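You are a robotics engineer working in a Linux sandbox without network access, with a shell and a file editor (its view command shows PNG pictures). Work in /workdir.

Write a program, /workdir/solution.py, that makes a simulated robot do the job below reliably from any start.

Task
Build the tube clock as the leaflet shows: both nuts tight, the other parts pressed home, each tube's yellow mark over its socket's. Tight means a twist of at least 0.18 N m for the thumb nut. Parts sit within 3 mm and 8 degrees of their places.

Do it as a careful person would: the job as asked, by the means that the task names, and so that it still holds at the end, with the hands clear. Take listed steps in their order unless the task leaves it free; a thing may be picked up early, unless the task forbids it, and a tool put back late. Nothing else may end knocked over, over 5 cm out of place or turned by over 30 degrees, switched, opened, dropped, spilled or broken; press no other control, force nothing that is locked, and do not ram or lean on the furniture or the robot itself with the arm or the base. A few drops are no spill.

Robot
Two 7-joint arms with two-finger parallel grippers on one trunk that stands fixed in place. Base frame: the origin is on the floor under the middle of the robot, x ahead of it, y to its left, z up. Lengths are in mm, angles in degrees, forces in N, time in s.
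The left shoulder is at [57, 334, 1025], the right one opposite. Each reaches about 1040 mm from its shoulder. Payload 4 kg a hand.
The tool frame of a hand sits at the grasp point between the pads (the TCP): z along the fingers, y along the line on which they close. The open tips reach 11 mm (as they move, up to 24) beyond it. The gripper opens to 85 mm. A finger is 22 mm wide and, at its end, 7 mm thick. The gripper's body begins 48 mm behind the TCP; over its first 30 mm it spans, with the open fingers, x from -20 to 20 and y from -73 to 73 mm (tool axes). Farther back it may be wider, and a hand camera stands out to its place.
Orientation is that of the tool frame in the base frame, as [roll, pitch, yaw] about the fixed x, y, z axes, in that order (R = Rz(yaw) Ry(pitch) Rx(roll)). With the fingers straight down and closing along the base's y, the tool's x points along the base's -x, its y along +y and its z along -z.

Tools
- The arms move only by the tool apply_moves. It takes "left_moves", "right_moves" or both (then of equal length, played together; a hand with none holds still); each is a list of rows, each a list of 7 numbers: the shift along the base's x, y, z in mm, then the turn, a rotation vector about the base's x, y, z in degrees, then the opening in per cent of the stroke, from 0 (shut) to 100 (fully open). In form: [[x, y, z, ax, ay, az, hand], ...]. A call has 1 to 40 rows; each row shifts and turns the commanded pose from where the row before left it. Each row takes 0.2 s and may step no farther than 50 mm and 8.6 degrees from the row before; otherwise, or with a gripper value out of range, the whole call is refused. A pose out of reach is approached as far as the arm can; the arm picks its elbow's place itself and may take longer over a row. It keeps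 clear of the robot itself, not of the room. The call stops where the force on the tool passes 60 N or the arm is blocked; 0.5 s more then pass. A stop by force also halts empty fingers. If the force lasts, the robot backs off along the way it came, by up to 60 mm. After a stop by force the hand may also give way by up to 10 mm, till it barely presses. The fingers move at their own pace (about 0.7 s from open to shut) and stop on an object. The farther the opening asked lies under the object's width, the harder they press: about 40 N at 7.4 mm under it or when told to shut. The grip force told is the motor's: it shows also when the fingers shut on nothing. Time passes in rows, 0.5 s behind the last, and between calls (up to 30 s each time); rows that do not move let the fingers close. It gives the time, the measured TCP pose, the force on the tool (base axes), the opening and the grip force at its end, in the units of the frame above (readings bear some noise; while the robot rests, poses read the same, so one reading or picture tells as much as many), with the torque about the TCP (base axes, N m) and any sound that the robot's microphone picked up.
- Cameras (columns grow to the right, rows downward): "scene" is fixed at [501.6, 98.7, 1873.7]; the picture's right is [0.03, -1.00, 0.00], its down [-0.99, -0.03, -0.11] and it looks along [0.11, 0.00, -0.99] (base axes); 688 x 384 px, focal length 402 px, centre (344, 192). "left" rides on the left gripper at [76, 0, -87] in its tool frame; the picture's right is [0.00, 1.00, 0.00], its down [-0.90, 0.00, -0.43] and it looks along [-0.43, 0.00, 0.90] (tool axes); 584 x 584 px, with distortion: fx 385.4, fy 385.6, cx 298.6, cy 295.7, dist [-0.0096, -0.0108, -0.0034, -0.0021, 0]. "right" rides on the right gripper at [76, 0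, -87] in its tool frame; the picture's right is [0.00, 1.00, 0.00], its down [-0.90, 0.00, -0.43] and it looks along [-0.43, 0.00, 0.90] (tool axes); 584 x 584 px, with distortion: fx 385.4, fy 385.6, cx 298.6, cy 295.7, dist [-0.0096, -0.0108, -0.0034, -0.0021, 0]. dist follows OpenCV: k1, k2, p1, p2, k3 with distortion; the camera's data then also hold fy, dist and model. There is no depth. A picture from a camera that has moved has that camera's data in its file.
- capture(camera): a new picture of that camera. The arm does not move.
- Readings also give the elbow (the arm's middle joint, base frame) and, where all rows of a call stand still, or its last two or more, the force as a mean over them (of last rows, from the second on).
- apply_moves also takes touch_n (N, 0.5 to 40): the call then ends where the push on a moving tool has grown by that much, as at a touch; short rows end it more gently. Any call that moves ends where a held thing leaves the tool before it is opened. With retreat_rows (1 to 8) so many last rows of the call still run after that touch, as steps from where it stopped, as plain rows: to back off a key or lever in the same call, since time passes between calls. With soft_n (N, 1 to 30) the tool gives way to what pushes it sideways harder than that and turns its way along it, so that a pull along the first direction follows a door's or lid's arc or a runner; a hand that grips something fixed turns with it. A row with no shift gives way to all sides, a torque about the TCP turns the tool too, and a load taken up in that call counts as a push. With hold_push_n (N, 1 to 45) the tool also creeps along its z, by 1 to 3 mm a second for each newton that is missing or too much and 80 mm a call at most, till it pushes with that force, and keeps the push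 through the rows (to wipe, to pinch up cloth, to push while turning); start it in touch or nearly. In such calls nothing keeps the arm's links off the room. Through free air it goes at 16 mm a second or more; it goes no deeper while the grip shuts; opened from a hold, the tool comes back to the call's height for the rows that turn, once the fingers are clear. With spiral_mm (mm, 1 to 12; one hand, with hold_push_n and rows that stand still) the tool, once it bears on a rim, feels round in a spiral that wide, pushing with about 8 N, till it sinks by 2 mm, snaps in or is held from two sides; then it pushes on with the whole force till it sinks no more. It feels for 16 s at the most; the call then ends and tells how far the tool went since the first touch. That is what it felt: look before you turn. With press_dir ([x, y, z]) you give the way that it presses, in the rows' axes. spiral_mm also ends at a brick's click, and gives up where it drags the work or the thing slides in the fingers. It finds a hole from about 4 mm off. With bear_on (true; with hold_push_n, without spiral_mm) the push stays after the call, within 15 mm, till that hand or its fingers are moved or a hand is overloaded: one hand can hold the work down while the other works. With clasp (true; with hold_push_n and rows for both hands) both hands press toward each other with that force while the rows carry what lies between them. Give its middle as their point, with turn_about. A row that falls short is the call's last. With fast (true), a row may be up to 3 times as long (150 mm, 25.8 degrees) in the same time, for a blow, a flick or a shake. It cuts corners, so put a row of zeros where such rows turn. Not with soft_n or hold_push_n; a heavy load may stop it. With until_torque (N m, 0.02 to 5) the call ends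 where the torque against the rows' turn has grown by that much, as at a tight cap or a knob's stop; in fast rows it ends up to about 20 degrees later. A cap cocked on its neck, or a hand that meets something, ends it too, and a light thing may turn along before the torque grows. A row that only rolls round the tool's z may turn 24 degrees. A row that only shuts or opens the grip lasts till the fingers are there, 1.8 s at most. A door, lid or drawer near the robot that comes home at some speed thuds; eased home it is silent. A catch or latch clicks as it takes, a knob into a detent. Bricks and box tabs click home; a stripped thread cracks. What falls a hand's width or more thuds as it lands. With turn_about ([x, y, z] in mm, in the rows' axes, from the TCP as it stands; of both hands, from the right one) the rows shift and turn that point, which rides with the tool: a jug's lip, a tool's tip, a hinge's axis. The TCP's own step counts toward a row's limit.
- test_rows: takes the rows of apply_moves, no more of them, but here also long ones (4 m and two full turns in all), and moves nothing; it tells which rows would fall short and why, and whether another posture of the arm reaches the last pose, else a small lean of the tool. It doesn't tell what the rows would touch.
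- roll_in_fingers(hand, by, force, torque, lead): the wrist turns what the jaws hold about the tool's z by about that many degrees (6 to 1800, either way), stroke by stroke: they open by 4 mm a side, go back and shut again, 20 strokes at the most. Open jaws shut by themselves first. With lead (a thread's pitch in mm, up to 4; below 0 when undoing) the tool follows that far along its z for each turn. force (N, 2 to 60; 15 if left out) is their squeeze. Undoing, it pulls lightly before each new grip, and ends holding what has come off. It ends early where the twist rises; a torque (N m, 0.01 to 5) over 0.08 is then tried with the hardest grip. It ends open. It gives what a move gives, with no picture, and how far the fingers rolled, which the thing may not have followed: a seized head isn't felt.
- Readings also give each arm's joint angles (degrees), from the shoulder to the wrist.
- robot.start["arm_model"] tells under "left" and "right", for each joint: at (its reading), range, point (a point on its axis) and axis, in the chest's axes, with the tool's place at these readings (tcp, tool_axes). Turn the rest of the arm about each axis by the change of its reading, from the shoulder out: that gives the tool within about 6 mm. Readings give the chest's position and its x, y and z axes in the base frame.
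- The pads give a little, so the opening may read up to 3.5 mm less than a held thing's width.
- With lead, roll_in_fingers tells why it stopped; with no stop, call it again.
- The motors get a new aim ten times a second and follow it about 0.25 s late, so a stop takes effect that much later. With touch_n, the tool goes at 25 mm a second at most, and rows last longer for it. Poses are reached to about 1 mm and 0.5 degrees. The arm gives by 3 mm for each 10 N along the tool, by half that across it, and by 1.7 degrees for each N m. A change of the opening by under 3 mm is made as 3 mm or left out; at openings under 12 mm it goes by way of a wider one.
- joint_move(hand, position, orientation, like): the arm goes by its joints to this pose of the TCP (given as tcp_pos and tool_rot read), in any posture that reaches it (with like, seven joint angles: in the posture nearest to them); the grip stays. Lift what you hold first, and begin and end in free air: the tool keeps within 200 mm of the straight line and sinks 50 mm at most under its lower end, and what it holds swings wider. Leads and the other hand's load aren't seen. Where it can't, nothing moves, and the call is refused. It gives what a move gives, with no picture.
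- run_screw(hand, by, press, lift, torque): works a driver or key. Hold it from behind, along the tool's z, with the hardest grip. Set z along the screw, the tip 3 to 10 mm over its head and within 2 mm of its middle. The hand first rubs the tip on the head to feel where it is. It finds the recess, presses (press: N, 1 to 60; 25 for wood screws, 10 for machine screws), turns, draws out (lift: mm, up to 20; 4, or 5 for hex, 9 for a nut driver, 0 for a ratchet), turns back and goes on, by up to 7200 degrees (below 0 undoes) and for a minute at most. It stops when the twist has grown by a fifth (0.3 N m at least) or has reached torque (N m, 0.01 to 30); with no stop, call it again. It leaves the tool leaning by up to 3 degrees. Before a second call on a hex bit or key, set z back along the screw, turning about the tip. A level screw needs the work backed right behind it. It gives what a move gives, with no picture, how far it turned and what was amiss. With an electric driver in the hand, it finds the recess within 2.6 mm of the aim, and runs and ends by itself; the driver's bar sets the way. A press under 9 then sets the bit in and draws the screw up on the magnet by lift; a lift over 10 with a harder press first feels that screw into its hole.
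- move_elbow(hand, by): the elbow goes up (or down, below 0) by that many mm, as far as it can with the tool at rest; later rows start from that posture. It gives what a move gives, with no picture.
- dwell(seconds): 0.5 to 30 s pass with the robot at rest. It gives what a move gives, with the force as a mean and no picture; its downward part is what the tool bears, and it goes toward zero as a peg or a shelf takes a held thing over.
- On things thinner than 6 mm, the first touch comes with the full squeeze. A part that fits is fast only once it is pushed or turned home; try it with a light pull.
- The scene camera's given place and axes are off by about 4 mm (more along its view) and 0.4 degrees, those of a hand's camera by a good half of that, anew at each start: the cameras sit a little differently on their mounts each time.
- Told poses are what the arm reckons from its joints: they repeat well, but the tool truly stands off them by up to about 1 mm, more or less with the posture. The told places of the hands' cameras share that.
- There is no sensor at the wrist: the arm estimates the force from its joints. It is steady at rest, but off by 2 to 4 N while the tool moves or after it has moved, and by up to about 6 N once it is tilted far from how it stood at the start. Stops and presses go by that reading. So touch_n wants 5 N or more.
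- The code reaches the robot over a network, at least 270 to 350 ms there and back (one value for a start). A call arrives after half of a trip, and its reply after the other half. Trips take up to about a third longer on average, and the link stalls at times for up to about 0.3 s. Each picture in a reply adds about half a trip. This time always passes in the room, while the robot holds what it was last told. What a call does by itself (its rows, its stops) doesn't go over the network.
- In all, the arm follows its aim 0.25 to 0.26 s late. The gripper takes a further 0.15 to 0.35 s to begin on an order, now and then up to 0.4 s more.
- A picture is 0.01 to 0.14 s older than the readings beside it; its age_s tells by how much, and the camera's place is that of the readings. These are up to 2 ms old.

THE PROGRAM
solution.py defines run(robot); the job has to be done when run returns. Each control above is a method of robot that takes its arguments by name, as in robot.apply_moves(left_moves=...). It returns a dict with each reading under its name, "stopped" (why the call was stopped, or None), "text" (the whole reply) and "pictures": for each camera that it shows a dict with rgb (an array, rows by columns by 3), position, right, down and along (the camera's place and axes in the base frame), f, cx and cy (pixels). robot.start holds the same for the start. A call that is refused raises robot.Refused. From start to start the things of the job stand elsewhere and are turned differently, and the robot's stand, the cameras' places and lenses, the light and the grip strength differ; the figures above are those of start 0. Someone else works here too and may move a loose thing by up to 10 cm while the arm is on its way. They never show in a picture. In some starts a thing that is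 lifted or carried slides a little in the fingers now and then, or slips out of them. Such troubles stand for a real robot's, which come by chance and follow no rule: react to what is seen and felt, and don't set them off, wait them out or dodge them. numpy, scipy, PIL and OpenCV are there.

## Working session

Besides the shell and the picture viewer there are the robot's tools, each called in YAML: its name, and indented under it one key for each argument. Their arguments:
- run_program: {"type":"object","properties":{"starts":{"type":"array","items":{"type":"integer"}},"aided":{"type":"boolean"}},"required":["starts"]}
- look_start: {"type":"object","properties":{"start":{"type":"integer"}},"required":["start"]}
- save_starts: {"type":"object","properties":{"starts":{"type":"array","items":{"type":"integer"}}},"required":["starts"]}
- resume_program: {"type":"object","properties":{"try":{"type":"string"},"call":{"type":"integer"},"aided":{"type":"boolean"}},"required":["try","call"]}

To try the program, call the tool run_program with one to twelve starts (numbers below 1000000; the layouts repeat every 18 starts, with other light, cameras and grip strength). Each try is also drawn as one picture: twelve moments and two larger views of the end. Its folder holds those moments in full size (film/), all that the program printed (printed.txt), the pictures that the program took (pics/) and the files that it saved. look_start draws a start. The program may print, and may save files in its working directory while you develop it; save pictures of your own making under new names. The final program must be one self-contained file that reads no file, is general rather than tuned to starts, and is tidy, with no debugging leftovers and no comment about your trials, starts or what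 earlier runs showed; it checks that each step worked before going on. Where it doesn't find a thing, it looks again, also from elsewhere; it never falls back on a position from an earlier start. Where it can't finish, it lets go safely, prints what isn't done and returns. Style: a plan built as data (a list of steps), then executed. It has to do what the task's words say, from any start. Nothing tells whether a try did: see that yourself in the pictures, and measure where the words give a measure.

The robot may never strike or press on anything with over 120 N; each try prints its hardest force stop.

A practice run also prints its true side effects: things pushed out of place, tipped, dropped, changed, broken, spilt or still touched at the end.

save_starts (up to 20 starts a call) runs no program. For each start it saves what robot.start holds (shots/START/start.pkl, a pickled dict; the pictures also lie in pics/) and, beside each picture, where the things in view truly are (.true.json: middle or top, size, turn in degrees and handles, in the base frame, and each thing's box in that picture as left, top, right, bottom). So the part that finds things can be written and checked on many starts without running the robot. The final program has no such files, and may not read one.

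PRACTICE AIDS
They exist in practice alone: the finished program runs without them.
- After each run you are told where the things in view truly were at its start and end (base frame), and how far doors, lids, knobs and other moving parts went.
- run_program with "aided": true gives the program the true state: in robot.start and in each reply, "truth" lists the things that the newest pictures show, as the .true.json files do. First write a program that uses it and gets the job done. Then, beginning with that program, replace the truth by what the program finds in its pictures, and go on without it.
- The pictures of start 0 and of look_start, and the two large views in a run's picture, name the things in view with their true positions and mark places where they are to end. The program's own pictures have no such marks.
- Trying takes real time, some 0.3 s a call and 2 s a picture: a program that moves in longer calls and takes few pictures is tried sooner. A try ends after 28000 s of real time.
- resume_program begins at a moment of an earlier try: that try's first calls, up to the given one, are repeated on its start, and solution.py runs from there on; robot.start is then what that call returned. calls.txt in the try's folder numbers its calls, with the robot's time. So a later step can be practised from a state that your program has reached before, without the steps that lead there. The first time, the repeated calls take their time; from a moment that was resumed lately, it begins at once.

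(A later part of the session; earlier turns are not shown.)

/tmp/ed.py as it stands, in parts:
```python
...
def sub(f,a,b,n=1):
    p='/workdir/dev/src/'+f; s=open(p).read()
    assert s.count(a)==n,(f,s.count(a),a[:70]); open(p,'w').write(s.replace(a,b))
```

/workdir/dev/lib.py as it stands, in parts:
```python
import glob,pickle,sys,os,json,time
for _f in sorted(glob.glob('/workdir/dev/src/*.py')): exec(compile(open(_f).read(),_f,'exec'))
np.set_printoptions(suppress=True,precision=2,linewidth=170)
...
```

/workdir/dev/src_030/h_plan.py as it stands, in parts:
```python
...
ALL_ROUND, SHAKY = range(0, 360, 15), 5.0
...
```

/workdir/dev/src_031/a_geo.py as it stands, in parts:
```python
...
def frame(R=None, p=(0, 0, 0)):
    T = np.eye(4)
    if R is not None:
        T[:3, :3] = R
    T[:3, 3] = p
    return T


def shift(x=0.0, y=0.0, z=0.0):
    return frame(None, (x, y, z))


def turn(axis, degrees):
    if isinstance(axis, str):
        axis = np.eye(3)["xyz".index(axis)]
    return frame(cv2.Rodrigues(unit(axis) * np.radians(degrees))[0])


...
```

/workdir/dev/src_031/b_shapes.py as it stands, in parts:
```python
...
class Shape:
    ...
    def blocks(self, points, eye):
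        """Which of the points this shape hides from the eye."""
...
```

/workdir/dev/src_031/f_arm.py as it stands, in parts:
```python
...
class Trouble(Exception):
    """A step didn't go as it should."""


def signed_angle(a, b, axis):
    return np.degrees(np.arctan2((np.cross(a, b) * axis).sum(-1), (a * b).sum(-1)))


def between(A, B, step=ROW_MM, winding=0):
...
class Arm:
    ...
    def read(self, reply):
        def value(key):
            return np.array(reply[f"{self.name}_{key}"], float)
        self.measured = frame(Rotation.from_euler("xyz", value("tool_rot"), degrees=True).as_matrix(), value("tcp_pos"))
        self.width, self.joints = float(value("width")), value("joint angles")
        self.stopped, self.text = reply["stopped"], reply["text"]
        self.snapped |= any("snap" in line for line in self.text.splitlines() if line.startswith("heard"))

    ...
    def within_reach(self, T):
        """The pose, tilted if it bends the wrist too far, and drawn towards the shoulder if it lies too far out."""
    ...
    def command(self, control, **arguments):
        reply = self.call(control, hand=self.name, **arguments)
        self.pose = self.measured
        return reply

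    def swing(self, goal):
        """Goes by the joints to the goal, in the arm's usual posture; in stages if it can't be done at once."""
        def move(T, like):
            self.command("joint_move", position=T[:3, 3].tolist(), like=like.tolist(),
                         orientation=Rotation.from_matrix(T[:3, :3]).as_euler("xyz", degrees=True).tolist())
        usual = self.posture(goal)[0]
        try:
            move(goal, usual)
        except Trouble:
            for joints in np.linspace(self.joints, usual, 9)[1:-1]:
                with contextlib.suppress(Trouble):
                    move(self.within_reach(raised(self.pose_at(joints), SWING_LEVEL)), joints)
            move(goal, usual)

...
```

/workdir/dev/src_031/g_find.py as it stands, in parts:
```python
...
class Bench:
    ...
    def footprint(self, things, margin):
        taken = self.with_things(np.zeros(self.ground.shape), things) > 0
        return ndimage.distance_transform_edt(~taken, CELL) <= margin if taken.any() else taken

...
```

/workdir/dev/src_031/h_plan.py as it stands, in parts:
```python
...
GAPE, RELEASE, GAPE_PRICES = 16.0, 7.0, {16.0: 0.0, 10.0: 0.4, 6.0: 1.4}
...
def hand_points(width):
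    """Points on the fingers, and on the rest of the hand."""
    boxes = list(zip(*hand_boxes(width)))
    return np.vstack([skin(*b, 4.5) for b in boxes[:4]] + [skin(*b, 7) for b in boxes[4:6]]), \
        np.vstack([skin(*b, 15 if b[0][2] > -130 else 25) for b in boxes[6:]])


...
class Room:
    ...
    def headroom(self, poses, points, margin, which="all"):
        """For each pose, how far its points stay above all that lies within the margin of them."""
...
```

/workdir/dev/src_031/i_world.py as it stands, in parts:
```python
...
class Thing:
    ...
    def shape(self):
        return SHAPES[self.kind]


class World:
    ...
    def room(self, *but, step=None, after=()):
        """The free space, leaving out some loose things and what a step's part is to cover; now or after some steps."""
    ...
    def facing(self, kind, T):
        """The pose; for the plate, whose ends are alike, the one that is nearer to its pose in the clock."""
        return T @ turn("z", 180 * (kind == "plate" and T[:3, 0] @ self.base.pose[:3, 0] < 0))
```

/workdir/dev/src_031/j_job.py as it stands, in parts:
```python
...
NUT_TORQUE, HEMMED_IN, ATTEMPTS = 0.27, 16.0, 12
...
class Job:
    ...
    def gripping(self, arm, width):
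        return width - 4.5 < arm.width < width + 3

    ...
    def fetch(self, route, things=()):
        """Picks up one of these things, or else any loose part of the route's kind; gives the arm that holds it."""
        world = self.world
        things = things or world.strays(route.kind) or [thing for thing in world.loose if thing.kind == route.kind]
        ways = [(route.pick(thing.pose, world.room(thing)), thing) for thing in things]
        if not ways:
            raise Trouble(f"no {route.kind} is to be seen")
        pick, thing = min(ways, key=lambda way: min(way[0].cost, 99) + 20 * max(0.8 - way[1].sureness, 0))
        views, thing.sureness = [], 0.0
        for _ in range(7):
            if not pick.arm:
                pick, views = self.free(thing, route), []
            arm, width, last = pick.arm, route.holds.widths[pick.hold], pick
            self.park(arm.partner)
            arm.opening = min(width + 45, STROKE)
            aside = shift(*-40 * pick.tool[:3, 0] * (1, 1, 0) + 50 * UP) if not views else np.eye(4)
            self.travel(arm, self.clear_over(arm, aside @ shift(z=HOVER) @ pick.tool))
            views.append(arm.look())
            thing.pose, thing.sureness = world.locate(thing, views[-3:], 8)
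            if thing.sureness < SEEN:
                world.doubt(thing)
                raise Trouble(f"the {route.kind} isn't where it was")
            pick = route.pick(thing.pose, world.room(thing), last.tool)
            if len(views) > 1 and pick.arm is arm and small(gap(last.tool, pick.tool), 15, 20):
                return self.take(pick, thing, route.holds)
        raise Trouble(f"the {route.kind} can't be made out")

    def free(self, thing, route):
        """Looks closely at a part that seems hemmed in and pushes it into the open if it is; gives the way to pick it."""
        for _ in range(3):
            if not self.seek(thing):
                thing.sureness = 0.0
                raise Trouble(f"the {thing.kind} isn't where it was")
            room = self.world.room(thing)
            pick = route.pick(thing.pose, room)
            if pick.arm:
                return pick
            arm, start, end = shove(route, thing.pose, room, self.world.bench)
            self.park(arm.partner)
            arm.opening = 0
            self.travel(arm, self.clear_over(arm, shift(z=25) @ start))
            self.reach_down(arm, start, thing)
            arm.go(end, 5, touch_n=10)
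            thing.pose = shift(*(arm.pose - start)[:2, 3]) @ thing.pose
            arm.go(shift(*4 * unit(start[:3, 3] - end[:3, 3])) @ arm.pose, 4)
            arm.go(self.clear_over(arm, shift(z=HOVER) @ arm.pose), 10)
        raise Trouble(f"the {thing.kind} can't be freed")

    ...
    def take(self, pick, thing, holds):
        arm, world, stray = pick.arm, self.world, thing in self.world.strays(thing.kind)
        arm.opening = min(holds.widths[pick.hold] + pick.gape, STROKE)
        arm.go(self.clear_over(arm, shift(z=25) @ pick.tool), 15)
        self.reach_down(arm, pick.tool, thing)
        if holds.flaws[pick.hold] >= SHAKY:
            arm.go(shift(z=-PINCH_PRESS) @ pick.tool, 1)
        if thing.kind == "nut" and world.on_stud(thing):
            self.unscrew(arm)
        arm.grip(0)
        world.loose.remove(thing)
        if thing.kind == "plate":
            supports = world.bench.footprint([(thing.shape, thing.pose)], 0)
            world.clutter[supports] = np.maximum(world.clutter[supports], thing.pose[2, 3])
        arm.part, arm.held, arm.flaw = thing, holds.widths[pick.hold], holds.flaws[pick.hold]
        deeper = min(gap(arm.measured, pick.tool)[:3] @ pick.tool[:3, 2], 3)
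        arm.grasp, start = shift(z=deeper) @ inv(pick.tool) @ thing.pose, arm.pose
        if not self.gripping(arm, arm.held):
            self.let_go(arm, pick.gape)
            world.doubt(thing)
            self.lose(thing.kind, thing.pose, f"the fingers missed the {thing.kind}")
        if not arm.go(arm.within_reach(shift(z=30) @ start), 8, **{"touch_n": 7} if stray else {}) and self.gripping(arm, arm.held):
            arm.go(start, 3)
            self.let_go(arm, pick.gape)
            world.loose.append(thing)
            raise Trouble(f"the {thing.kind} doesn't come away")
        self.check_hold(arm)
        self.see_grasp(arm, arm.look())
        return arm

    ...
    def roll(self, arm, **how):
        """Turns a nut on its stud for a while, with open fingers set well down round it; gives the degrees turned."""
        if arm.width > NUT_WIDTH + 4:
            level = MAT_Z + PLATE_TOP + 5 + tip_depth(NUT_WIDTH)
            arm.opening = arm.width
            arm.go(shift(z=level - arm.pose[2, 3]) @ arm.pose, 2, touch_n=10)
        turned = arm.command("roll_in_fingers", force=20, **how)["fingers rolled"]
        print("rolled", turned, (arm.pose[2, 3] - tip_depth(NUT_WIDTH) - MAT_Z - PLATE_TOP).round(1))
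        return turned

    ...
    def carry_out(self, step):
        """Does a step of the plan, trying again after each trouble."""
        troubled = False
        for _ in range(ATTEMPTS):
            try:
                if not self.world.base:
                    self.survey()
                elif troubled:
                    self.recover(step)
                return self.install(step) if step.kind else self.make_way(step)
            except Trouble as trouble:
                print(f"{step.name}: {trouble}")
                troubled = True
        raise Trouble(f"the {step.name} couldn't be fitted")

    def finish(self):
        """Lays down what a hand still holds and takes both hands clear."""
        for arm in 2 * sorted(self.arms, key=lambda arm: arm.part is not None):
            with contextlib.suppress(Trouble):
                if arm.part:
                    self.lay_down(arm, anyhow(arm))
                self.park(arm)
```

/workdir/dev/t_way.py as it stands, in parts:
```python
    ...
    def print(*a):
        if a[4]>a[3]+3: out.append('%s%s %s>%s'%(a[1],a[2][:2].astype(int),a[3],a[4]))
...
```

```bash
cd /workdir; cat dev/src/a_geo.py dev/src/b_shapes.py dev/src/c_view.py dev/src/d_fit.py dev/src/d_look.py; cat /tmp/ed.py
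```

```text
# ---------------------------------------------------------------- poses

UP = np.array([0.0, 0.0, 1.0])


def unit(v):
    v = np.asarray(v, float)
    return v / (np.linalg.norm(v, axis=-1, keepdims=True) + 1e-12)


def frame(R=None, p=(0, 0, 0)):
    T = np.eye(4)
    if R is not None:
        T[:3, :3] = R
    T[:3, 3] = p
    return T


def shift(x=0.0, y=0.0, z=0.0):
    return frame(None, (x, y, z))


def turn(axis, degrees):
    if isinstance(axis, str):
        axis = np.eye(3)["xyz".index(axis)]
    return frame(cv2.Rodrigues(unit(axis) * np.radians(degrees))[0])


def raised(T, level):
    return shift(z=max(level - T[2, 3], 0)) @ T


def inv(T):
    return frame(T[:3, :3].T, -T[:3, :3].T @ T[:3, 3])


def put(T, points):
    return np.asarray(points, float) @ T[:3, :3].T + T[:3, 3]


def rotvec(R):
    return Rotation.from_matrix(R[:3, :3]).as_rotvec(degrees=True)


def nudged(T, step):
    """T shifted by step[:3] (mm) and turned about its own origin by step[3:] (degrees)."""
    R = cv2.Rodrigues(np.radians(np.asarray(step[3:], float)))[0]
    return frame(R @ T[:3, :3], T[:3, 3] + step[:3])


def gap(A, B):
    """The step that takes pose A to pose B."""
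    return np.r_[B[:3, 3] - A[:3, 3], rotvec(B[:3, :3] @ A[:3, :3].T)]


def small(step, mm, degrees):
    return np.linalg.norm(step[:3]) < mm and np.linalg.norm(step[3:]) < degrees


def angle(a, b):
    return float(np.degrees(np.arccos(np.clip(unit(a) @ unit(b), -1, 1))))


def heading(T):
    return float(np.degrees(np.arctan2(T[1, 0], T[0, 0])))


def axes_zy(z, y):
    """The rotation whose z axis is z and whose y axis lies nearest to y."""
    z = unit(z)
    x = unit(np.cross(y, z))
    return np.array([x, np.cross(z, x), z]).T


def lattice(*axes):
    return np.array(list(itertools.product(*axes)), float)
# ---------------------------------------------------------------- shapes

SEE_THROUGH = ("clear", "smoke")


class Solid:
    """A convex piece of a part, with its colour; 'edges' tells whether its outline is crisp."""

    def __init__(self, points, colour, edges=True):
        points = np.asarray(points, float)
        hull = ConvexHull(points)
        self.colour, self.points = colour, points[hull.vertices]
        self.planes = hull.equations[np.unique(hull.equations.round(4) + 0.0, axis=0, return_index=True)[1]]
        self.triangles, self.facing = points[hull.simplices], hull.equations[:, :3]
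        self.centre = (self.points.min(0) + self.points.max(0)) / 2
        self.radius = np.linalg.norm(self.points - self.centre, axis=1).max()
        self.edges = [np.r_[points[np.delete(corners, k)].ravel(), self.facing[i], self.facing[j]]
                      for i, corners in enumerate(hull.simplices) for k, j in enumerate(hull.neighbors[i])
                      if edges and i < j and self.facing[i] @ self.facing[j] < 0.9995]

    def moved(self, T, edges):
        return Solid(put(T, self.points), self.colour, edges and bool(self.edges))

    def entry(self, origins, directions):
        """For each ray, the multiple of its direction at which it enters the solid (inf if never)."""
        height = origins @ self.planes[:, :3].T + self.planes[:, 3]
        rate = directions @ self.planes[:, :3].T
        t = -height / np.where(np.abs(rate) < 1e-9, 1e-9, rate)
        enter = np.where(rate <= -1e-9, t, -np.inf).max(1)
        leave = np.where(rate > -1e-9, t, np.inf).min(1)
        return np.where((enter < leave) & (leave > 0), enter, np.inf)

    def distance(self, points):
        return (points @ self.planes[:, :3].T + self.planes[:, 3]).max(1)


def box(x, y, z, colour, edges=True):
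    """Each of x, y and z is a (from, to) pair, or a half width about zero."""
    spans = [(-s, s) if np.isscalar(s) else s for s in (x, y, z)]
    return Solid(list(itertools.product(*spans)), colour, edges)


def lathe(profile, colour, at=(0, 0), sides=24, edges=True, phase=0.0):
    """A round piece about an upright axis; profile is a list of (radius, z)."""
    a = np.radians(phase) + np.arange(sides) * 2 * np.pi / sides
    rings = [np.c_[at[0] + r * np.cos(a), at[1] + r * np.sin(a), np.full(sides, z)] for r, z in profile]
    return Solid(np.vstack(rings), colour, edges)


class Shape:
    """A rigid thing made of solids, in its own frame."""

    def __init__(self, solids):
        self.solids = solids
        self.opaque = [s for s in solids if s.colour not in SEE_THROUGH]
        self.corners = np.vstack([s.points for s in solids])
        self.hull = self.corners[np.unique((lattice(*[(-1, -0.4, 0.4, 1)] * 3) @ self.corners.T).argmax(1))]
        self.centre = (self.corners.min(0) + self.corners.max(0)) / 2
        self.radius = np.linalg.norm(self.corners - self.centre, axis=1).max()
        self.edges = np.array([e for s in solids for e in s.edges]).reshape(-1, 4, 3)

    def blocks(self, points, eye):
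        """Which of the points this shape hides from the eye."""
        rays = eye - points
        reach = np.linalg.norm(rays, axis=1)
        rays = rays / reach[:, None]
        origins, hidden = points + 0.15 * rays, np.zeros(len(points), bool)
        for solid in self.opaque:
            near = np.flatnonzero(~hidden & (np.linalg.norm(np.cross(solid.centre - origins, rays), axis=1)
                                             < solid.radius))
            if len(near):
                hidden[near] = solid.entry(origins[near], rays[near]) < reach[near]
        return hidden

    def outline(self, eye, spacing):
        """Points on the solids' outlines as far as they show from the eye, and the outlines' directions."""
        a, b, n0, n1 = self.edges.transpose(1, 0, 2)
        sight = unit(eye - (a + b) / 2)
        shown = (n0 * sight).sum(1) * (n1 * sight).sum(1) < 0
        a, b = a[shown], b[shown]
        ends = np.cumsum(np.linalg.norm(b - a, axis=1))
        marks = np.arange(spacing / 2, ends[-1], spacing)
        k = np.searchsorted(ends, marks)
        along = unit(b - a)[k]
        points = b[k] - along * (ends[k] - marks)[:, None]
        seen = ~self.blocks(points + 0.03 * unit(n0 + n1)[shown][k], eye)
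        return points[seen], along[seen]


def hidden(points, eye, screens):
    """Which of the points are hidden from the eye by any of these shapes at their poses."""
    return np.any([np.zeros(len(points), bool), *(shape.blocks(put(inv(T), points), put(inv(T), eye)) for shape, T in screens)], 0)

# ---------------------------------------------------------------- pictures

class View:
    """A picture with its distortion taken out, and the pose of its camera."""

    def __init__(self, picture, pose=None):
        self.K = np.array([[picture["f"], 0, picture["cx"]],
                           [0, picture.get("fy", picture["f"]), picture["cy"]], [0, 0, 1.0]])
        self.rgb = np.ascontiguousarray(picture["rgb"])
        self.size = self.rgb.shape[1::-1]
        if picture.get("dist") is not None:
            maps = cv2.initUndistortRectifyMap(self.K, np.array(picture["dist"], float), None, self.K,
                                               self.size, cv2.CV_32FC1)
            self.rgb = cv2.remap(self.rgb, *maps, cv2.INTER_CUBIC, borderMode=cv2.BORDER_REPLICATE)
        u, _, vt = np.linalg.svd(np.array([picture["right"], picture["down"], picture["along"]]).T)
        self.told = frame(u @ vt, picture["position"])
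        self.T = self.told if pose is None else pose
        self.free, self.screens = np.ones(self.rgb.shape[:2], bool), []
        self.smooth = cv2.GaussianBlur(self.rgb.astype(np.float32), (0, 0), 0.6)

    @property
    def eye(self):
        return self.T[:3, 3]

    def pixel(self, points, T=None):
        T = self.T if T is None else T
        q = (np.asarray(points, float) - T[:3, 3]) @ T[:3, :3]
        return q[..., :2] / np.maximum(q[..., 2:], 1.0) * np.diag(self.K)[:2] + self.K[:2, 2]

    def rays(self, pixels):
        q = (np.asarray(pixels, float) - self.K[:2, 2]) / np.diag(self.K)[:2]
        return unit(np.concatenate([q, np.ones(q.shape[:-1] + (1,))], -1) @ self.T[:3, :3].T)

    def on_level(self, pixels, z):
        d = self.rays(pixels)
        return self.eye + d * ((z - self.eye[2]) / np.minimum(d[..., 2:], -1e-3))

    def covered(self, shape, T):
        """The pixels that this shape takes up."""
        mask = np.zeros(self.size[::-1], np.uint8)
        for solid in shape.solids:
            points = put(T, solid.points)
            if ((points - self.eye) @ self.T[:3, 2]).min() > 3:
                cv2.fillConvexPoly(mask, cv2.convexHull(np.rint(self.pixel(points)).astype(np.int32)), 1)
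        return mask > 0

    def screen(self, shape, T, point):
        """Leaves out the pixels of those small solids of the shape that stand in front of the point."""
        sight = unit((point - self.eye) * (1, 1, 0))
        front = [solid for solid in shape.solids if solid.radius < 90 and (put(T, solid.centre) - point) @ sight < -6]
        if front:
            self.free &= ~self.covered(Shape(front), T)
            self.bins[~self.free] = -1

    def shows(self, pixels, margin=3):
        u, v = np.rint(pixels[..., 0]).astype(int), np.rint(pixels[..., 1]).astype(int)
        inside = (u >= margin) & (v >= margin) & (u < self.size[0] - margin) & (v < self.size[1] - margin)
        return inside & self.free[np.clip(v, 0, self.size[1] - 1), np.clip(u, 0, self.size[0] - 1)]


def sample(image, pixels):
    """The image's values at a two-dimensional array of pixels."""
    return cv2.remap(image, pixels.astype(np.float32), None, cv2.INTER_LINEAR, borderMode=cv2.BORDER_REPLICATE)


def edge_matches(view, points, along, reach):
    """Near each projected edge point, the picture's own edge: its pixel, the normal and a weight."""
    uv = view.pixel(points)
    tangent = view.pixel(points + 0.5 * along) - uv
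    keep = view.shows(uv, reach + 2) & (np.linalg.norm(tangent, axis=1) > 0.1)
    points, uv, tangent = points[keep], uv[keep], unit(tangent[keep])
    if not len(uv):
        return points, uv, uv, np.zeros(0)
    normal = tangent[:, ::-1] * [1, -1]
    steps = np.arange(-reach - 1, reach + 1.01, 0.5)
    across = uv[:, None] + steps[:, None] * normal[:, None]
    profile = sum(sample(view.smooth, across + s * tangent[:, None]) for s in (-1.2, 0, 1.2)) / 3
    slope = np.linalg.norm(profile[:, 2:] - profile[:, :-2], axis=2)
    inner, steps = slope[:, 1:-1], steps[2:-2]
    peak = (inner >= slope[:, :-2]) & (inner > slope[:, 2:])
    merit = peak * np.sqrt(inner) * np.exp(-0.5 * (steps / (0.7 * reach)) ** 2)
    k, n = merit.argmax(1), np.arange(len(uv))
    a, b, c = slope[n, k], slope[n, k + 1], slope[n, k + 2]
    offset = steps[k] + 0.25 * np.clip((a - c) / np.minimum(a - 2 * b + c, -1e-6), -2, 2)
    weight = np.clip((b - 4) / 16, 0, 1) * peak[n, k]
    return points, uv + offset[:, None] * normal, normal, weight

# ---------------------------------------------------------------- fitting shapes to pictures

def firmness(sigmas, R=np.eye(3)):
    """The weight matrix of a pose that is known to within these spreads (mm, degrees) along the axes R."""
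    A = np.kron(np.eye(2), R[:3, :3])
    return A @ np.diag(np.asarray(sigmas, float) ** -2) @ A.T


def edge_terms(shape, T, view, reach, spacing, screens=()):
    """How the shape's edges at pose T miss those in the picture: slopes, misses (pixels) and weights."""
    points, along = shape.outline(put(inv(T), view.eye), spacing)
    points, along = put(T, points), along @ T[:3, :3].T
    seen = ~hidden(points, view.eye, [*screens, *view.screens])
    points, found, normal, weight = edge_matches(view, points[seen], along[seen], reach)
    uv = view.pixel(points)
    slope = np.stack([((view.pixel(points + 0.01 * e) - uv) * normal).sum(1) * 100 for e in np.eye(3)], 1)
    return np.c_[slope, np.radians(np.cross(points - T[:3, 3], slope))], ((found - uv) * normal).sum(1), weight


def fit_edges(shape, T, views, prior, reaches=(4, 3, 2, 2), spacing=1.2, screens=()):
    """Draws the shape onto the pictures' edges. Gives the pose and the share of its edges that were met."""
    anchor, met = T, 0.0
    for reach in reaches if views else ():
        J, miss, weight = map(np.concatenate, zip(*(edge_terms(shape, T, v, reach, spacing, screens) for v in views)))
        if len(miss) < 12:
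            return T, 0.0
        step = np.zeros(6)
        for width in (0.6, 0.4, 0.3):
            w = weight / (1 + ((miss - J @ step) / (width * reach)) ** 2) ** 2
            step = np.linalg.solve(J.T @ (J * w[:, None]) + prior, J.T @ (w * miss) - prior @ gap(anchor, T))
        T = nudged(T, step)
        met = float(np.mean((np.abs(miss - J @ step) < 0.8) * weight))
    return T, met


def edge_sweep(shape, T, view, offsets, spacing=1.5):
    """For each shift of the shape, how strong the picture's edges are along its outline."""
    points, along = shape.outline(put(inv(T), view.eye), spacing)
    points, along = put(T, points), along @ T[:3, :3].T
    seen = view.shows(view.pixel(points))
    if not seen.any():
        return np.zeros(len(offsets))
    points, along = points[seen], along[seen]
    normal = unit(view.pixel(points + 0.5 * along) - view.pixel(points))[:, ::-1] * [1, -1]
    strengths = []
    for first in range(0, len(offsets), 500):
        uv = view.pixel(points + offsets[first:first + 500, None])
        slope = np.linalg.norm(sample(view.smooth, uv + normal) - sample(view.smooth, uv - normal), axis=2)
        strengths.append(np.sqrt(np.minimum(slope, 60)).mean(1))
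    return np.concatenate(strengths)


# ---------------------------------------------------------------- the hand

MOUNT = frame(np.array([[0, 1, 0], [-0.9031, 0, -0.4294], [-0.4294, 0, 0.9031]]).T, (75.7, 0, -87))
STROKE = 85.0


def tip_depth(width):
    """How far the finger tips reach beyond the TCP at this opening."""
    return np.sqrt(57.15 ** 2 - (width / 2 - 6) ** 2) - 33.1


def pads(width):
    """The two finger pads as the hand's camera sees them, in the tool frame."""
    tip, arc = tip_depth(width), np.radians(np.linspace(0, 90, 5))
    rim = [(11, tip - 37.5)] + list(zip(6.3 + 4.7 * np.cos(arc), tip - 4.7 + 4.7 * np.sin(arc)))
    solids = []
    for side in (-1, 1):
        def span(a, b):
            return sorted((side * (width / 2 + a), side * (width / 2 + b)))
        solids += [Solid([(s * x, y, z) for x, z in rim for s in (-1, 1) for y in span(*layer)], "black")
                   for layer in ((0, 1.5), (1.5, 6.55))]
        solids += [box(13.5, span(1.5, 30), (tip - 70, tip - 39), "black", False),
                   box(6.5, span(6.7, 13), (tip - 45, tip - 8), "black", False)]
    return Shape(solids)


def hand_shape(width):
    """The gripper's fingers and palm at this opening, in the tool frame."""
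    tip, solids = tip_depth(width), [box(20, 38, (-80, -48), "black", False)]
    for side in (-1, 1):
        def slab(half, *corners):
            return Solid([(x, side * y, z) for x in (-half, half) for y, z in corners], "black", False)
        y = width / 2
        solids += [slab(11.3, (y, tip), (y + 7, tip), (y, tip - 38), (y + 7, tip - 38)),
                   slab(7, (y + 7, tip - 2), (y + 13.5, tip - 8), (y + 7, tip - 42), (y + 15, tip - 42)),
                   slab(14, (y + 1, tip - 38), (y + 15, tip - 38), (y + 1, tip - 56), (y + 31, tip - 52), (y + 31, tip - 62)),
                   slab(20, (y + 1, tip - 46), (y + 12, tip - 46), (y + 14, tip - 54), (6, -84), (20, -88)),
                   slab(14, (y + 19, tip - 54), (y + 31, tip - 54), (y / 2 + 40, -98), (y / 2 + 52, -92))]
    return Shape(solids)


def find_mount(pictures, width):
    """The camera's pose in the tool frame, from the open fingers, which stay put from picture to picture."""
    views, shape, T = [View(p, MOUNT) for p in pictures], pads(width), np.eye(4)
    mean = View(dict(pictures[0], rgb=np.mean([p["rgb"] for p in pictures], 0).astype(np.uint8)), MOUNT)
    offsets = lattice(np.arange(-10, 10.1, 0.5), np.arange(-10, 10.1, 0.5), np.arange(-10, 10.1, 1.25))
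    offsets = offsets @ MOUNT[:3, :3].T
    T[:3, 3] = offsets[edge_sweep(shape, T, mean, offsets).argmax()]
    T, _ = fit_edges(shape, T, views, firmness([4, 4, 4, 0.1, 0.1, 0.1]), (3, 2, 2, 2), 1.0)
    return inv(T) @ MOUNT

# ---------------------------------------------------------------- colours

MAT, WOOD = (62, 83, 115), (157, 117, 77)
# For each material: how often it shows a gloss, and its colours with their darkest and lightest shade.
MATERIALS = {
    "mat": (0.1, [(MAT, 0.6, 1.3), (MAT, 0.8, 1.2), (MAT, 0.25, 0.9)]),
    "wood": (0.2, [(WOOD, 0.6, 1.3), (WOOD, 0.8, 1.2), (WOOD, 0.2, 0.9), ((135, 106, 80), 0.5, 1.4)]),
    "black": (0.25, [((55, 55, 59), 0.1, 1.6)]),
    "hole": (0.1, [((70, 68, 66), 0.1, 3.0), ((75, 82, 95), 0.2, 2.0)]),
    "white": (0.1, [((233, 227, 224), 0.25, 1.6)]),
    "silver": (0.1, [((190, 190, 194), 0.3, 2.5), ((190, 190, 194), 0.08, 1.2), ((170, 155, 145), 0.3, 1.5)]),
    "mica": (0.1, [((150, 147, 145), 0.3, 1.8), ((90, 92, 98), 0.5, 1.6)]),
    "brass": (0.2, [((206, 161, 70), 0.3, 2.5)]),
    "yellow": (0.15, [((213, 166, 52), 0.2, 1.7)]),
    "orange": (0.15, [((205, 103, 33), 0.3, 1.6)]),
    "red": (0.5, [((150, 50, 48), 0.3, 1.6)]),
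    "green": (0.5, [((40, 105, 68), 0.12, 1.5)]),
    "navy": (0.5, [((56, 78, 168), 0.12, 1.5)]),
    "brown": (0.2, [((101, 76, 64), 0.2, 1.6)]),
    "smoke": (0.15, [((55, 55, 59), 0.4, 1.8), ((66, 70, 80), 0.4, 1.6), ((90, 76, 62), 0.4, 1.6),
                     ((120, 85, 62), 0.4, 2.5)]),
}
NAMES, EXPLAINED = [*MATERIALS, "ground", "mirror"], 0
BINS, LOWEST, BIN_SIZES = (30, 64, 64), np.array([2.25, -1.0, -1.3]), np.array([0.115, 0.04, 0.05])


def tones(rgb):
    """Brightness, redness and yellowness."""
    r, g, b = np.moveaxis(np.log(np.asarray(rgb, np.float32) + 10), -1, 0)
    return np.stack([g, r - g, g - b], -1)


def colour_bins(rgb):
    cell = np.clip(((tones(rgb) - LOWEST) / BIN_SIZES).astype(np.int32), 0, np.array(BINS) - 1)
    return np.ravel_multi_index(tuple(np.moveaxis(cell, -1, 0)), BINS).astype(np.int32)


def evidence_table():
    """How much each colour speaks for each material (-1 to 1) and, in further rows, for lying beside it."""
    random, odds = np.random.default_rng(0), {}
    for name, (glossy, colours) in MATERIALS.items():
        picks = random.integers(len(colours), size=60000)
        rgb, dark, light = (np.array(column, float)[picks] for column in zip(*colours))
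        shade = np.exp(random.uniform(np.log(dark), np.log(light)))[:, None]
        gloss = (random.random(len(rgb)) < glossy) * np.exp(random.normal(-3.5, 1.6, len(rgb)))
        seen = 255 * ((rgb / 255) ** 2.2 * shade + gloss[:, None]) ** (1 / 2.2) + random.normal(0, 2, rgb.shape)
        if name not in ("mat", "wood"):
            blur = np.maximum(random.uniform(-0.7, 0.45, len(rgb)), 0)[:, None]
            seen += blur * (0.85 * np.array([MAT, MAT, WOOD])[random.integers(3, size=len(rgb))] - seen)
        counts = np.bincount(colour_bins(np.clip(seen, 0, 255)), minlength=np.prod(BINS)).reshape(BINS)
        odds[name] = ndimage.gaussian_filter(counts / len(rgb), 1.0).ravel() + 2e-6
    ground, things = (odds["mat"] + odds["wood"]) / 2, np.mean([odds[name] for name in NAMES[2:-2]], 0)
    ratios = [odds[name] / (things if name in ("mat", "wood") else 0.6 * ground + 0.4 * things) for name in MATERIALS]
    table = np.tanh(np.log([*ratios, ground / things]) / 2)
    table = np.vstack([table, np.maximum(table[NAMES.index("silver")], np.minimum(table[-1], -0.1))])
    table = np.vstack([table, np.maximum(table[NAMES.index("ground")], -0.6 * table)]).astype(np.float32)
    table[:, EXPLAINED] = np.repeat([0, 0.3], len(NAMES))
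    table[NAMES.index("ground"), EXPLAINED] = 0.3
    return table


EVIDENCE = evidence_table()


def colour_gain(rgb, gain, slacks=((0.6, 0.09, 0.11), (0.35, 0.08, 0.1))):
    """The gains, not far from those given, that lend the mat and the table among these pixels their known colours."""
    for slack in slacks:
        seen, steps = tones(rgb * gain), []
        for known in (MAT, WOOD):
            near = (np.abs(seen - tones(known)) < slack).all(1)
            steps += [(near.sum(), np.log(known / np.median(rgb[near] * gain, 0)))] if near.sum() > 60 else []
        if steps:
            gain = gain * np.exp(sum(n ** 0.5 * step for n, step in steps) / sum(n ** 0.5 for n, _ in steps))
    return gain


# ---------------------------------------------------------------- matching shapes by their colours

class Looks:
    """What a shape looks like from all sides: points with the material seen there, and a rim of ground."""

    INSIDE, RIM = 72, 32

    def __init__(self, shape):
        self.shape = shape
        self.points = np.ones((11 ** 3, 4, self.INSIDE + self.RIM), np.float32)
        self.materials = np.full((11 ** 3, self.INSIDE + self.RIM), -1, np.int32)

    def draw(self, key):
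        shape, random = self.shape, np.random.default_rng(key)
        axes = axes_zy(np.array(np.unravel_index(key, (11, 11, 11))) - 5, (0.37, 0.53, 0.76))
        cell, flat = 0.6 + shape.radius / 90, shape.corners @ axes
        u, v = np.meshgrid(*(np.arange(flat[:, k].min() - 4 - cell, flat[:, k].max() + 4 + cell, cell) for k in (0, 1)))
        origins = np.c_[u.ravel(), v.ravel(), np.full(u.size, 500.0)] @ axes.T
        order, material = np.full(u.size, np.inf), np.full(u.size, -1)
        for solid in shape.solids:
            near = np.flatnonzero(np.hypot(*((origins - solid.centre) @ axes[:, :2]).T) < solid.radius)
            depth = solid.entry(origins[near], -axes[None, :, 2]) + {"smoke": 1e3, "clear": 2e3}.get(solid.colour, 0)
            first = depth < order[near]
            order[near[first]] = depth[first]
            material[near[first]] = -1 if solid.colour == "clear" else NAMES.index(solid.colour)
        away = ndimage.distance_transform_edt(np.isinf(order).reshape(u.shape), cell)
        nearest = ndimage.distance_transform_edt((material < 0).reshape(u.shape), return_indices=True)[1]
        nearest = np.ravel_multi_index(nearest, u.shape).ravel()
        inside = np.flatnonzero(material >= 0)
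        inside = inside[np.lexsort((random.random(len(inside)), material[inside]))]
        share = np.cumsum(np.bincount(material[inside])[material[inside]] ** -0.5)
        inside = inside[np.searchsorted(share, (np.arange(self.INSIDE) + 0.5) / self.INSIDE * share[-1])]
        rim = random.choice(np.flatnonzero(np.abs(away - 1.5 - cell) < 0.9 + cell / 2), self.RIM)
        chosen = np.r_[inside, rim]
        self.points[key, :3] = (origins[chosen] - order[nearest[chosen], None] % 1e3 * axes[:, 2]).T
        self.materials[key] = np.r_[material[inside], material[nearest[rim]] + len(NAMES)]

    def scores(self, poses, views, rim=1.0):
        """How well the pictures' colours bear out the shape at each of the poses (-1 to 1); rim weighs the rim."""
        total, count = np.zeros(len(poses)), np.zeros(len(poses))
        weights = np.r_[np.ones(self.INSIDE), np.full(self.RIM, rim)].astype(np.float32)
        middles = poses[:, :3, :3] @ self.shape.centre + poses[:, :3, 3]
        for view in views:
            margin = -self.shape.radius * view.K[0, 0] / np.linalg.norm(middles - view.eye, axis=1)
            uv = view.pixel(middles)
            shown = np.flatnonzero(((uv > margin[:, None]) & (uv < view.size - margin[:, None])).all(1))
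            for some in (shown[k:k + 600] for k in range(0, len(shown), 600)):
                sight = unit(np.einsum("nji,nj->ni", poses[some, :3, :3], view.eye - middles[some]))
                keys = (np.rint(sight * 5).astype(int) + 5) @ (121, 11, 1)
                for key in np.unique(keys[self.materials[keys, 0] < 0]):
                    self.draw(key)
                lens = (view.K @ inv(view.T)[:3] @ poses[some]).astype(np.float32)
                q = lens @ self.points[keys]
                u, v = (np.clip(q[:, k] / np.maximum(q[:, 2], 1) + 0.5, 0, view.size[k] - 1).astype(np.int32) for k in (0, 1))
                bins = view.bins.take(v * view.size[0] + u)
                total[some] += (EVIDENCE.take(self.materials[keys] * EVIDENCE.shape[1] + bins) * (bins >= 0)) @ weights
                count[some] += (bins >= 0) @ weights
        return total / np.maximum(count + 25, weights.sum())

    def climb(self, T, views, spread, rounds=8, size=300, rim=1.0, axes=np.eye(3)):
        """The best pose near T. The spread (mm and degrees, along the axes) is where the search begins."""
        random, best = np.random.default_rng(1), np.zeros(6)
        mean, width = np.zeros(6), np.array(spread, float)
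        middle = put(T, self.shape.centre)
        for _ in range(rounds):
            steps = np.vstack([best, mean, mean + width * random.normal(size=(size, 6))])
            poses = np.tile(np.eye(4), (len(steps), 1, 1))
            poses[:, :3, :3] = Rotation.from_rotvec(steps[:, 3:] @ axes[:3, :3].T, degrees=True).as_matrix() @ T[:3, :3]
            poses[:, :3, 3] = middle + steps[:, :3] @ axes[:3, :3].T - poses[:, :3, :3] @ self.shape.centre
            scores = self.scores(poses, views, rim)
            order = np.argsort(0.003 * ((steps / spread) ** 2).sum(1) - scores)
            best, top = steps[order[0]], steps[order[:size // 12]]
            mean, width = top.mean(0), 0.75 * top.std(0) + 0.25 * width
        return poses[order[0]], float(scores[order[0]])
import re
def sub(f,a,b,n=1):
    p='/workdir/dev/src/'+f; s=open(p).read()
    assert s.count(a)==n,(f,s.count(a),a[:70]); open(p,'w').write(s.replace(a,b))
```

```bash
cd /workdir; cat > /tmp/e9.py <<'EOF'
exec(open('/tmp/ed.py').read())
J='j_job.py'
sub(J,'''        for _ in range(7):
            if not pick.arm:
                pick, views = self.free(thing, route), []
''','''        for looks in range(7):
            if not pick.arm:
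                pick, views = self.free(thing, route, looks > 2), []
''')
sub(J,'''    def free(self, thing, route):
        """Looks closely at a part that seems hemmed in and pushes it into the open if it is; gives the way to pick it."""
        for _ in range(3):
''','''    def free(self, thing, route, doubtful):
        """Pushes a part into the open if a close look shows it hemmed in, or if that is in doubt; gives the way to pick it."""
        for pushes in range(3):
''')
sub(J,'''            if pick.arm:
                return pick
''','''            if pick.arm and (pushes or not doubtful):
                return pick
''')
sub(J,'''            except Trouble as trouble:
                print(f"{step.name}: {trouble}")
                troubled = True
        raise Trouble(f"the {step.name} couldn't be fitted")
''','''            except SETBACKS as trouble:
                print(f"{self.arms[0].time:.0f} s, {step.name}: {trouble}")
                troubled = True
        raise Trouble(f"the step '{step.name}' failed {ATTEMPTS} times")
''')
sub(J,'''            with contextlib.suppress(Trouble):
                if arm.part:''','''            with contextlib.suppress(*SETBACKS):
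                if arm.part:''')
sub('f_arm.py','''    """A step didn't go as it should."""

''','''    """A step didn't go as it should."""


# A search that comes up empty, or a fit that breaks down, is met like any other trouble.
SETBACKS = (Trouble, ValueError, IndexError, cv2.error)

''')
sub('f_arm.py','''self.stopped, self.text = reply["stopped"], reply["text"]''','''self.stopped, self.text, self.time = reply["stopped"], reply["text"], reply["t"]''')
EOF
python3 /tmp/e9.py
cat > dev/tail.py <<'EOF'
def run(robot):
    job = Job(robot)
    for n, step in enumerate(PLAN):
        try:
            job.carry_out(step)
        except Trouble as trouble:
            print(f"Giving up, as {trouble}. Not done: {', '.join(left.name for left in PLAN[n:] if left.kind)}.")
            break
    else:
        print("The clock is built.")
    job.finish()
EOF
cat > dev/doc.txt <<'EOF'
"""Builds the tube clock: three modules, the cover plate, two thumb nuts, two knobs, two lamps and six tubes.

The hands' cameras look over the bench, and models of the kit's parts are matched to the pictures. For each step of
PLAN a part is picked up, brought into a hold that suits its seat (from hand to hand, or laid down and taken anew),
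guided in by sight and touch, made fast and checked. After any trouble the robot looks again and repeats the step.

Lengths are in mm and angles in degrees; a pose is a 4 x 4 matrix in the robot's base frame.
"""
EOF
cat > dev/build.py <<'EOF'
import glob,re,ast,sys
parts=[open(f).read().strip('\n') for f in sorted(glob.glob('/workdir/dev/src/*.py'))]+[open('/workdir/dev/tail.py').read().strip('\n')]
s=open('/workdir/dev/doc.txt').read()+'\n\n\n'.join(parts)+'\n'
s=re.sub(r'\n *print\("(touch|spiral|pushed|rolled|confirm|way)",.*','',s)
a='''        turned = arm.command("roll_in_fingers", force=20, **how)["fingers rolled"]
        return turned
'''
assert a in s
s=s.replace(a,'''        return arm.command("roll_in_fingers", force=20, **how)["fingers rolled"]
''')
ast.parse(s); open(sys.argv[1] if len(sys.argv)>1 else '/workdir/solution.py','w').write(s)
names={n.id for n in ast.walk(ast.parse(s)) if isinstance(n,ast.Name) and isinstance(n.ctx,ast.Load)}|{n.attr for n in ast.walk(ast.parse(s)) if isinstance(n,ast.Attribute) and isinstance(n.ctx,ast.Load)}
for n in ast.walk(ast.parse(s)):
    if isinstance(n,(ast.FunctionDef,ast.ClassDef)) and n.name not in names and not n.name.startswith('__'): print('unused def',n.name)
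    if isinstance(n,ast.Name) and isinstance(n.ctx,ast.Store) and n.id not in names and n.id!='_': print('unused',n.id,n.lineno)
    if isinstance(n,ast.Attribute) and isinstance(n.ctx,ast.Store) and n.attr not in names: print('unused attr',n.attr,n.lineno)
print(len(s),s.count('\n'),'lines; longest',max(map(len,s.split('\n'))),'prints',s.count('print(')-s.count('footprint('))
EOF
python3 dev/build.py; python3 -c "
import time;t=time.time()
import importlib.util as u;sp=u.spec_from_file_location('s','/workdir/solution.py');m=u.module_from_spec(sp);sp.loader.exec_module(m);print(time.time()-t, [s.name for s in m.PLAN])"; grep -n "print(" solution.py | grep -v footprint; awk 'length>130' solution.py | wc -l; python3 -m pyflakes solution.py 2>&1 | head
```

```text
unused def press
unused def lay
unused def screw
unused attr triangles 114
122229 2271 lines; longest 137 prints 3
1.4697768688201904 ['driver module', 'timer module', 'power module', 'room round the base', 'cover plate', 'thumb nut 1', 'thumb nut 2', 'knob 1', 'knob 2', 'lamp 1', 'lamp 2', 'tube 1', 'tube 2', 'tube 3', 'tube 4', 'tube 5', 'tube 6']
2248:                print(f"{self.arms[0].time:.0f} s, {step.name}: {trouble}")
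2267:            print(f"Giving up, as {trouble}. Not done: {', '.join(left.name for left in PLAN[n:] if left.kind)}.")
2270:        print("The clock is built.")
6
python3.13: No module named pyflakes
```

```bash
cd /workdir; awk 'length>130{print FILENAME": "FNR": "$0}' dev/src/*.py | grep -v 'print("'; grep -rn "triangles" dev/*.py | head -3
```

```text
dev/src/b_shapes.py: 92:     return np.any([np.zeros(len(points), bool), *(shape.blocks(put(inv(T), points), put(inv(T), eye)) for shape, T in screens)], 0)
dev/src/g_find.py: 15:         ways = [(upright, 20), (flipped, 20), (turn("x", 100), 20), (turn("x", -100), 20), (turn("y", 90), 30), (turn("y", -90), 30)]
dev/src/h_plan.py: 90: LEANS, FINE_LEANS = (*ALL_ROUND, -22.5, -7.5, 7.5, 22.5), (*ALL_ROUND, *(a + b for a in (0, 180) for b in (-26, -20, -7.5, 7.5, 20, 26)))
dev/src/h_plan.py: 321:     return room.headroom(np.array([T, T @ shift(z=-60)]), np.vstack(hand_points(round(min(width + GAPE, STROKE)))), 24).min() > least
dev/src/h_plan.py: 344:     cameras = np.array([shift(*put(T, (0, 0, 15))) @ turn("z", yaw) @ turn("y", 90 + dip) @ shift(z=-far) for far, dip, yaw in sights])
dev/src/j_job.py: 247:         if not arm.go(arm.within_reach(shift(z=30) @ start), 8, **{"touch_n": 7} if stray else {}) and self.gripping(arm, arm.held):
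```

```bash
cd /workdir; cat > /tmp/e10.py <<'EOF'
exec(open('/tmp/ed.py').read())
sub('b_shapes.py','''        self.triangles, self.facing = points[hull.simplices], hull.equations[:, :3]
''','''        facing = hull.equations[:, :3]
''')
sub('b_shapes.py','self.facing[i], self.facing[j]]','facing[i], facing[j]]')
sub('b_shapes.py','self.facing[i] @ self.facing[j]','facing[i] @ facing[j]')
sub('b_shapes.py','''    return np.any([np.zeros(len(points), bool), *(shape.blocks(put(inv(T), points), put(inv(T), eye)) for shape, T in screens)], 0)
''','''    blocked = [shape.blocks(put(inv(T), points), put(inv(T), eye)) for shape, T in screens]
    return np.any([np.zeros(len(points), bool), *blocked], 0)
''')
sub('g_find.py','''        ways = [(upright, 20), (flipped, 20), (turn("x", 100), 20), (turn("x", -100), 20), (turn("y", 90), 30), (turn("y", -90), 30)]
''','''        ways = [(upright, 20), (flipped, 20), (turn("x", 100), 20), (turn("x", -100), 20)]
        ways += [(turn("y", 90), 30), (turn("y", -90), 30)]
''')
sub('h_plan.py','''LEANS, FINE_LEANS = (*ALL_ROUND, -22.5, -7.5, 7.5, 22.5), (*ALL_ROUND, *(a + b for a in (0, 180) for b in (-26, -20, -7.5, 7.5, 20, 26)))
''','''LEANS = (*ALL_ROUND, -22.5, -7.5, 7.5, 22.5)
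FINE_LEANS = (*ALL_ROUND, *(a + b for a in (0, 180) for b in (-26, -20, -7.5, 7.5, 20, 26)))
''')
sub('h_plan.py','''    return room.headroom(np.array([T, T @ shift(z=-60)]), np.vstack(hand_points(round(min(width + GAPE, STROKE)))), 24).min() > least
''','''    points = np.vstack(hand_points(round(min(width + GAPE, STROKE))))
    return room.headroom(np.array([T, T @ shift(z=-60)]), points, 24).min() > least
''')
sub('h_plan.py','''    cameras = np.array([shift(*put(T, (0, 0, 15))) @ turn("z", yaw) @ turn("y", 90 + dip) @ shift(z=-far) for far, dip, yaw in sights])
''','''    aim = shift(*put(T, (0, 0, 15)))
    cameras = np.array([aim @ turn("z", yaw) @ turn("y", 90 + dip) @ shift(z=-far) for far, dip, yaw in sights])
''')
sub('j_job.py','''        if not arm.go(arm.within_reach(shift(z=30) @ start), 8, **{"touch_n": 7} if stray else {}) and self.gripping(arm, arm.held):
''','''        lifted = arm.go(arm.within_reach(shift(z=30) @ start), 8, **{"touch_n": 7} if stray else {})
        if not lifted and self.gripping(arm, arm.held):
''')
EOF
python3 /tmp/e10.py; grep -n "\.facing" dev/src/*.py; python3 dev/build.py; cp solution.py dev/final_032.py; python3 - <<'EOF'
import importlib.util as u,pickle,numpy as np
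sp=u.spec_from_file_location('s','/workdir/solution.py');m=u.module_from_spec(sp);sp.loader.exec_module(m)
# dry run with a robot that refuses everything: must end quietly
class R:
    start=pickle.load(open('/workdir/runs/031_start62/start.pkl','rb'))
    class Refused(Exception): pass
    def __getattr__(s,n):
        def f(**k): raise s.Refused('no')
        return f
m.run(R())
EOF
```

```text
dev/src/i_world.py:100:                thing.pose = self.facing(kind, thing.pose)
dev/src/i_world.py:124:        return self.facing(kind, T), sureness
unused def press
unused def lay
unused def screw
122261 2277 lines; longest 130 prints 3
0 s, driver module: the left arm refused a move: no
0 s, driver module: the left arm refused a move: no
0 s, driver module: the left arm refused a move: no
0 s, driver module: the left arm refused a move: no
0 s, driver module: the left arm refused a move: no
0 s, driver module: the left arm refused a move: no
0 s, driver module: the left arm refused a move: no
0 s, driver module: the left arm refused a move: no
0 s, driver module: the left arm refused a move: no
0 s, driver module: the left arm refused a move: no
0 s, driver module: the left arm refused a move: no
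0 s, driver module: the left arm refused a move: no
Giving up, as the step 'driver module' failed 12 times. Not done: driver module, timer module, power module, cover plate, thumb nut 1, thumb nut 2, knob 1, knob 2, lamp 1, lamp 2, tube 1, tube 2, tube 3, tube 4, tube 5, tube 6.
```

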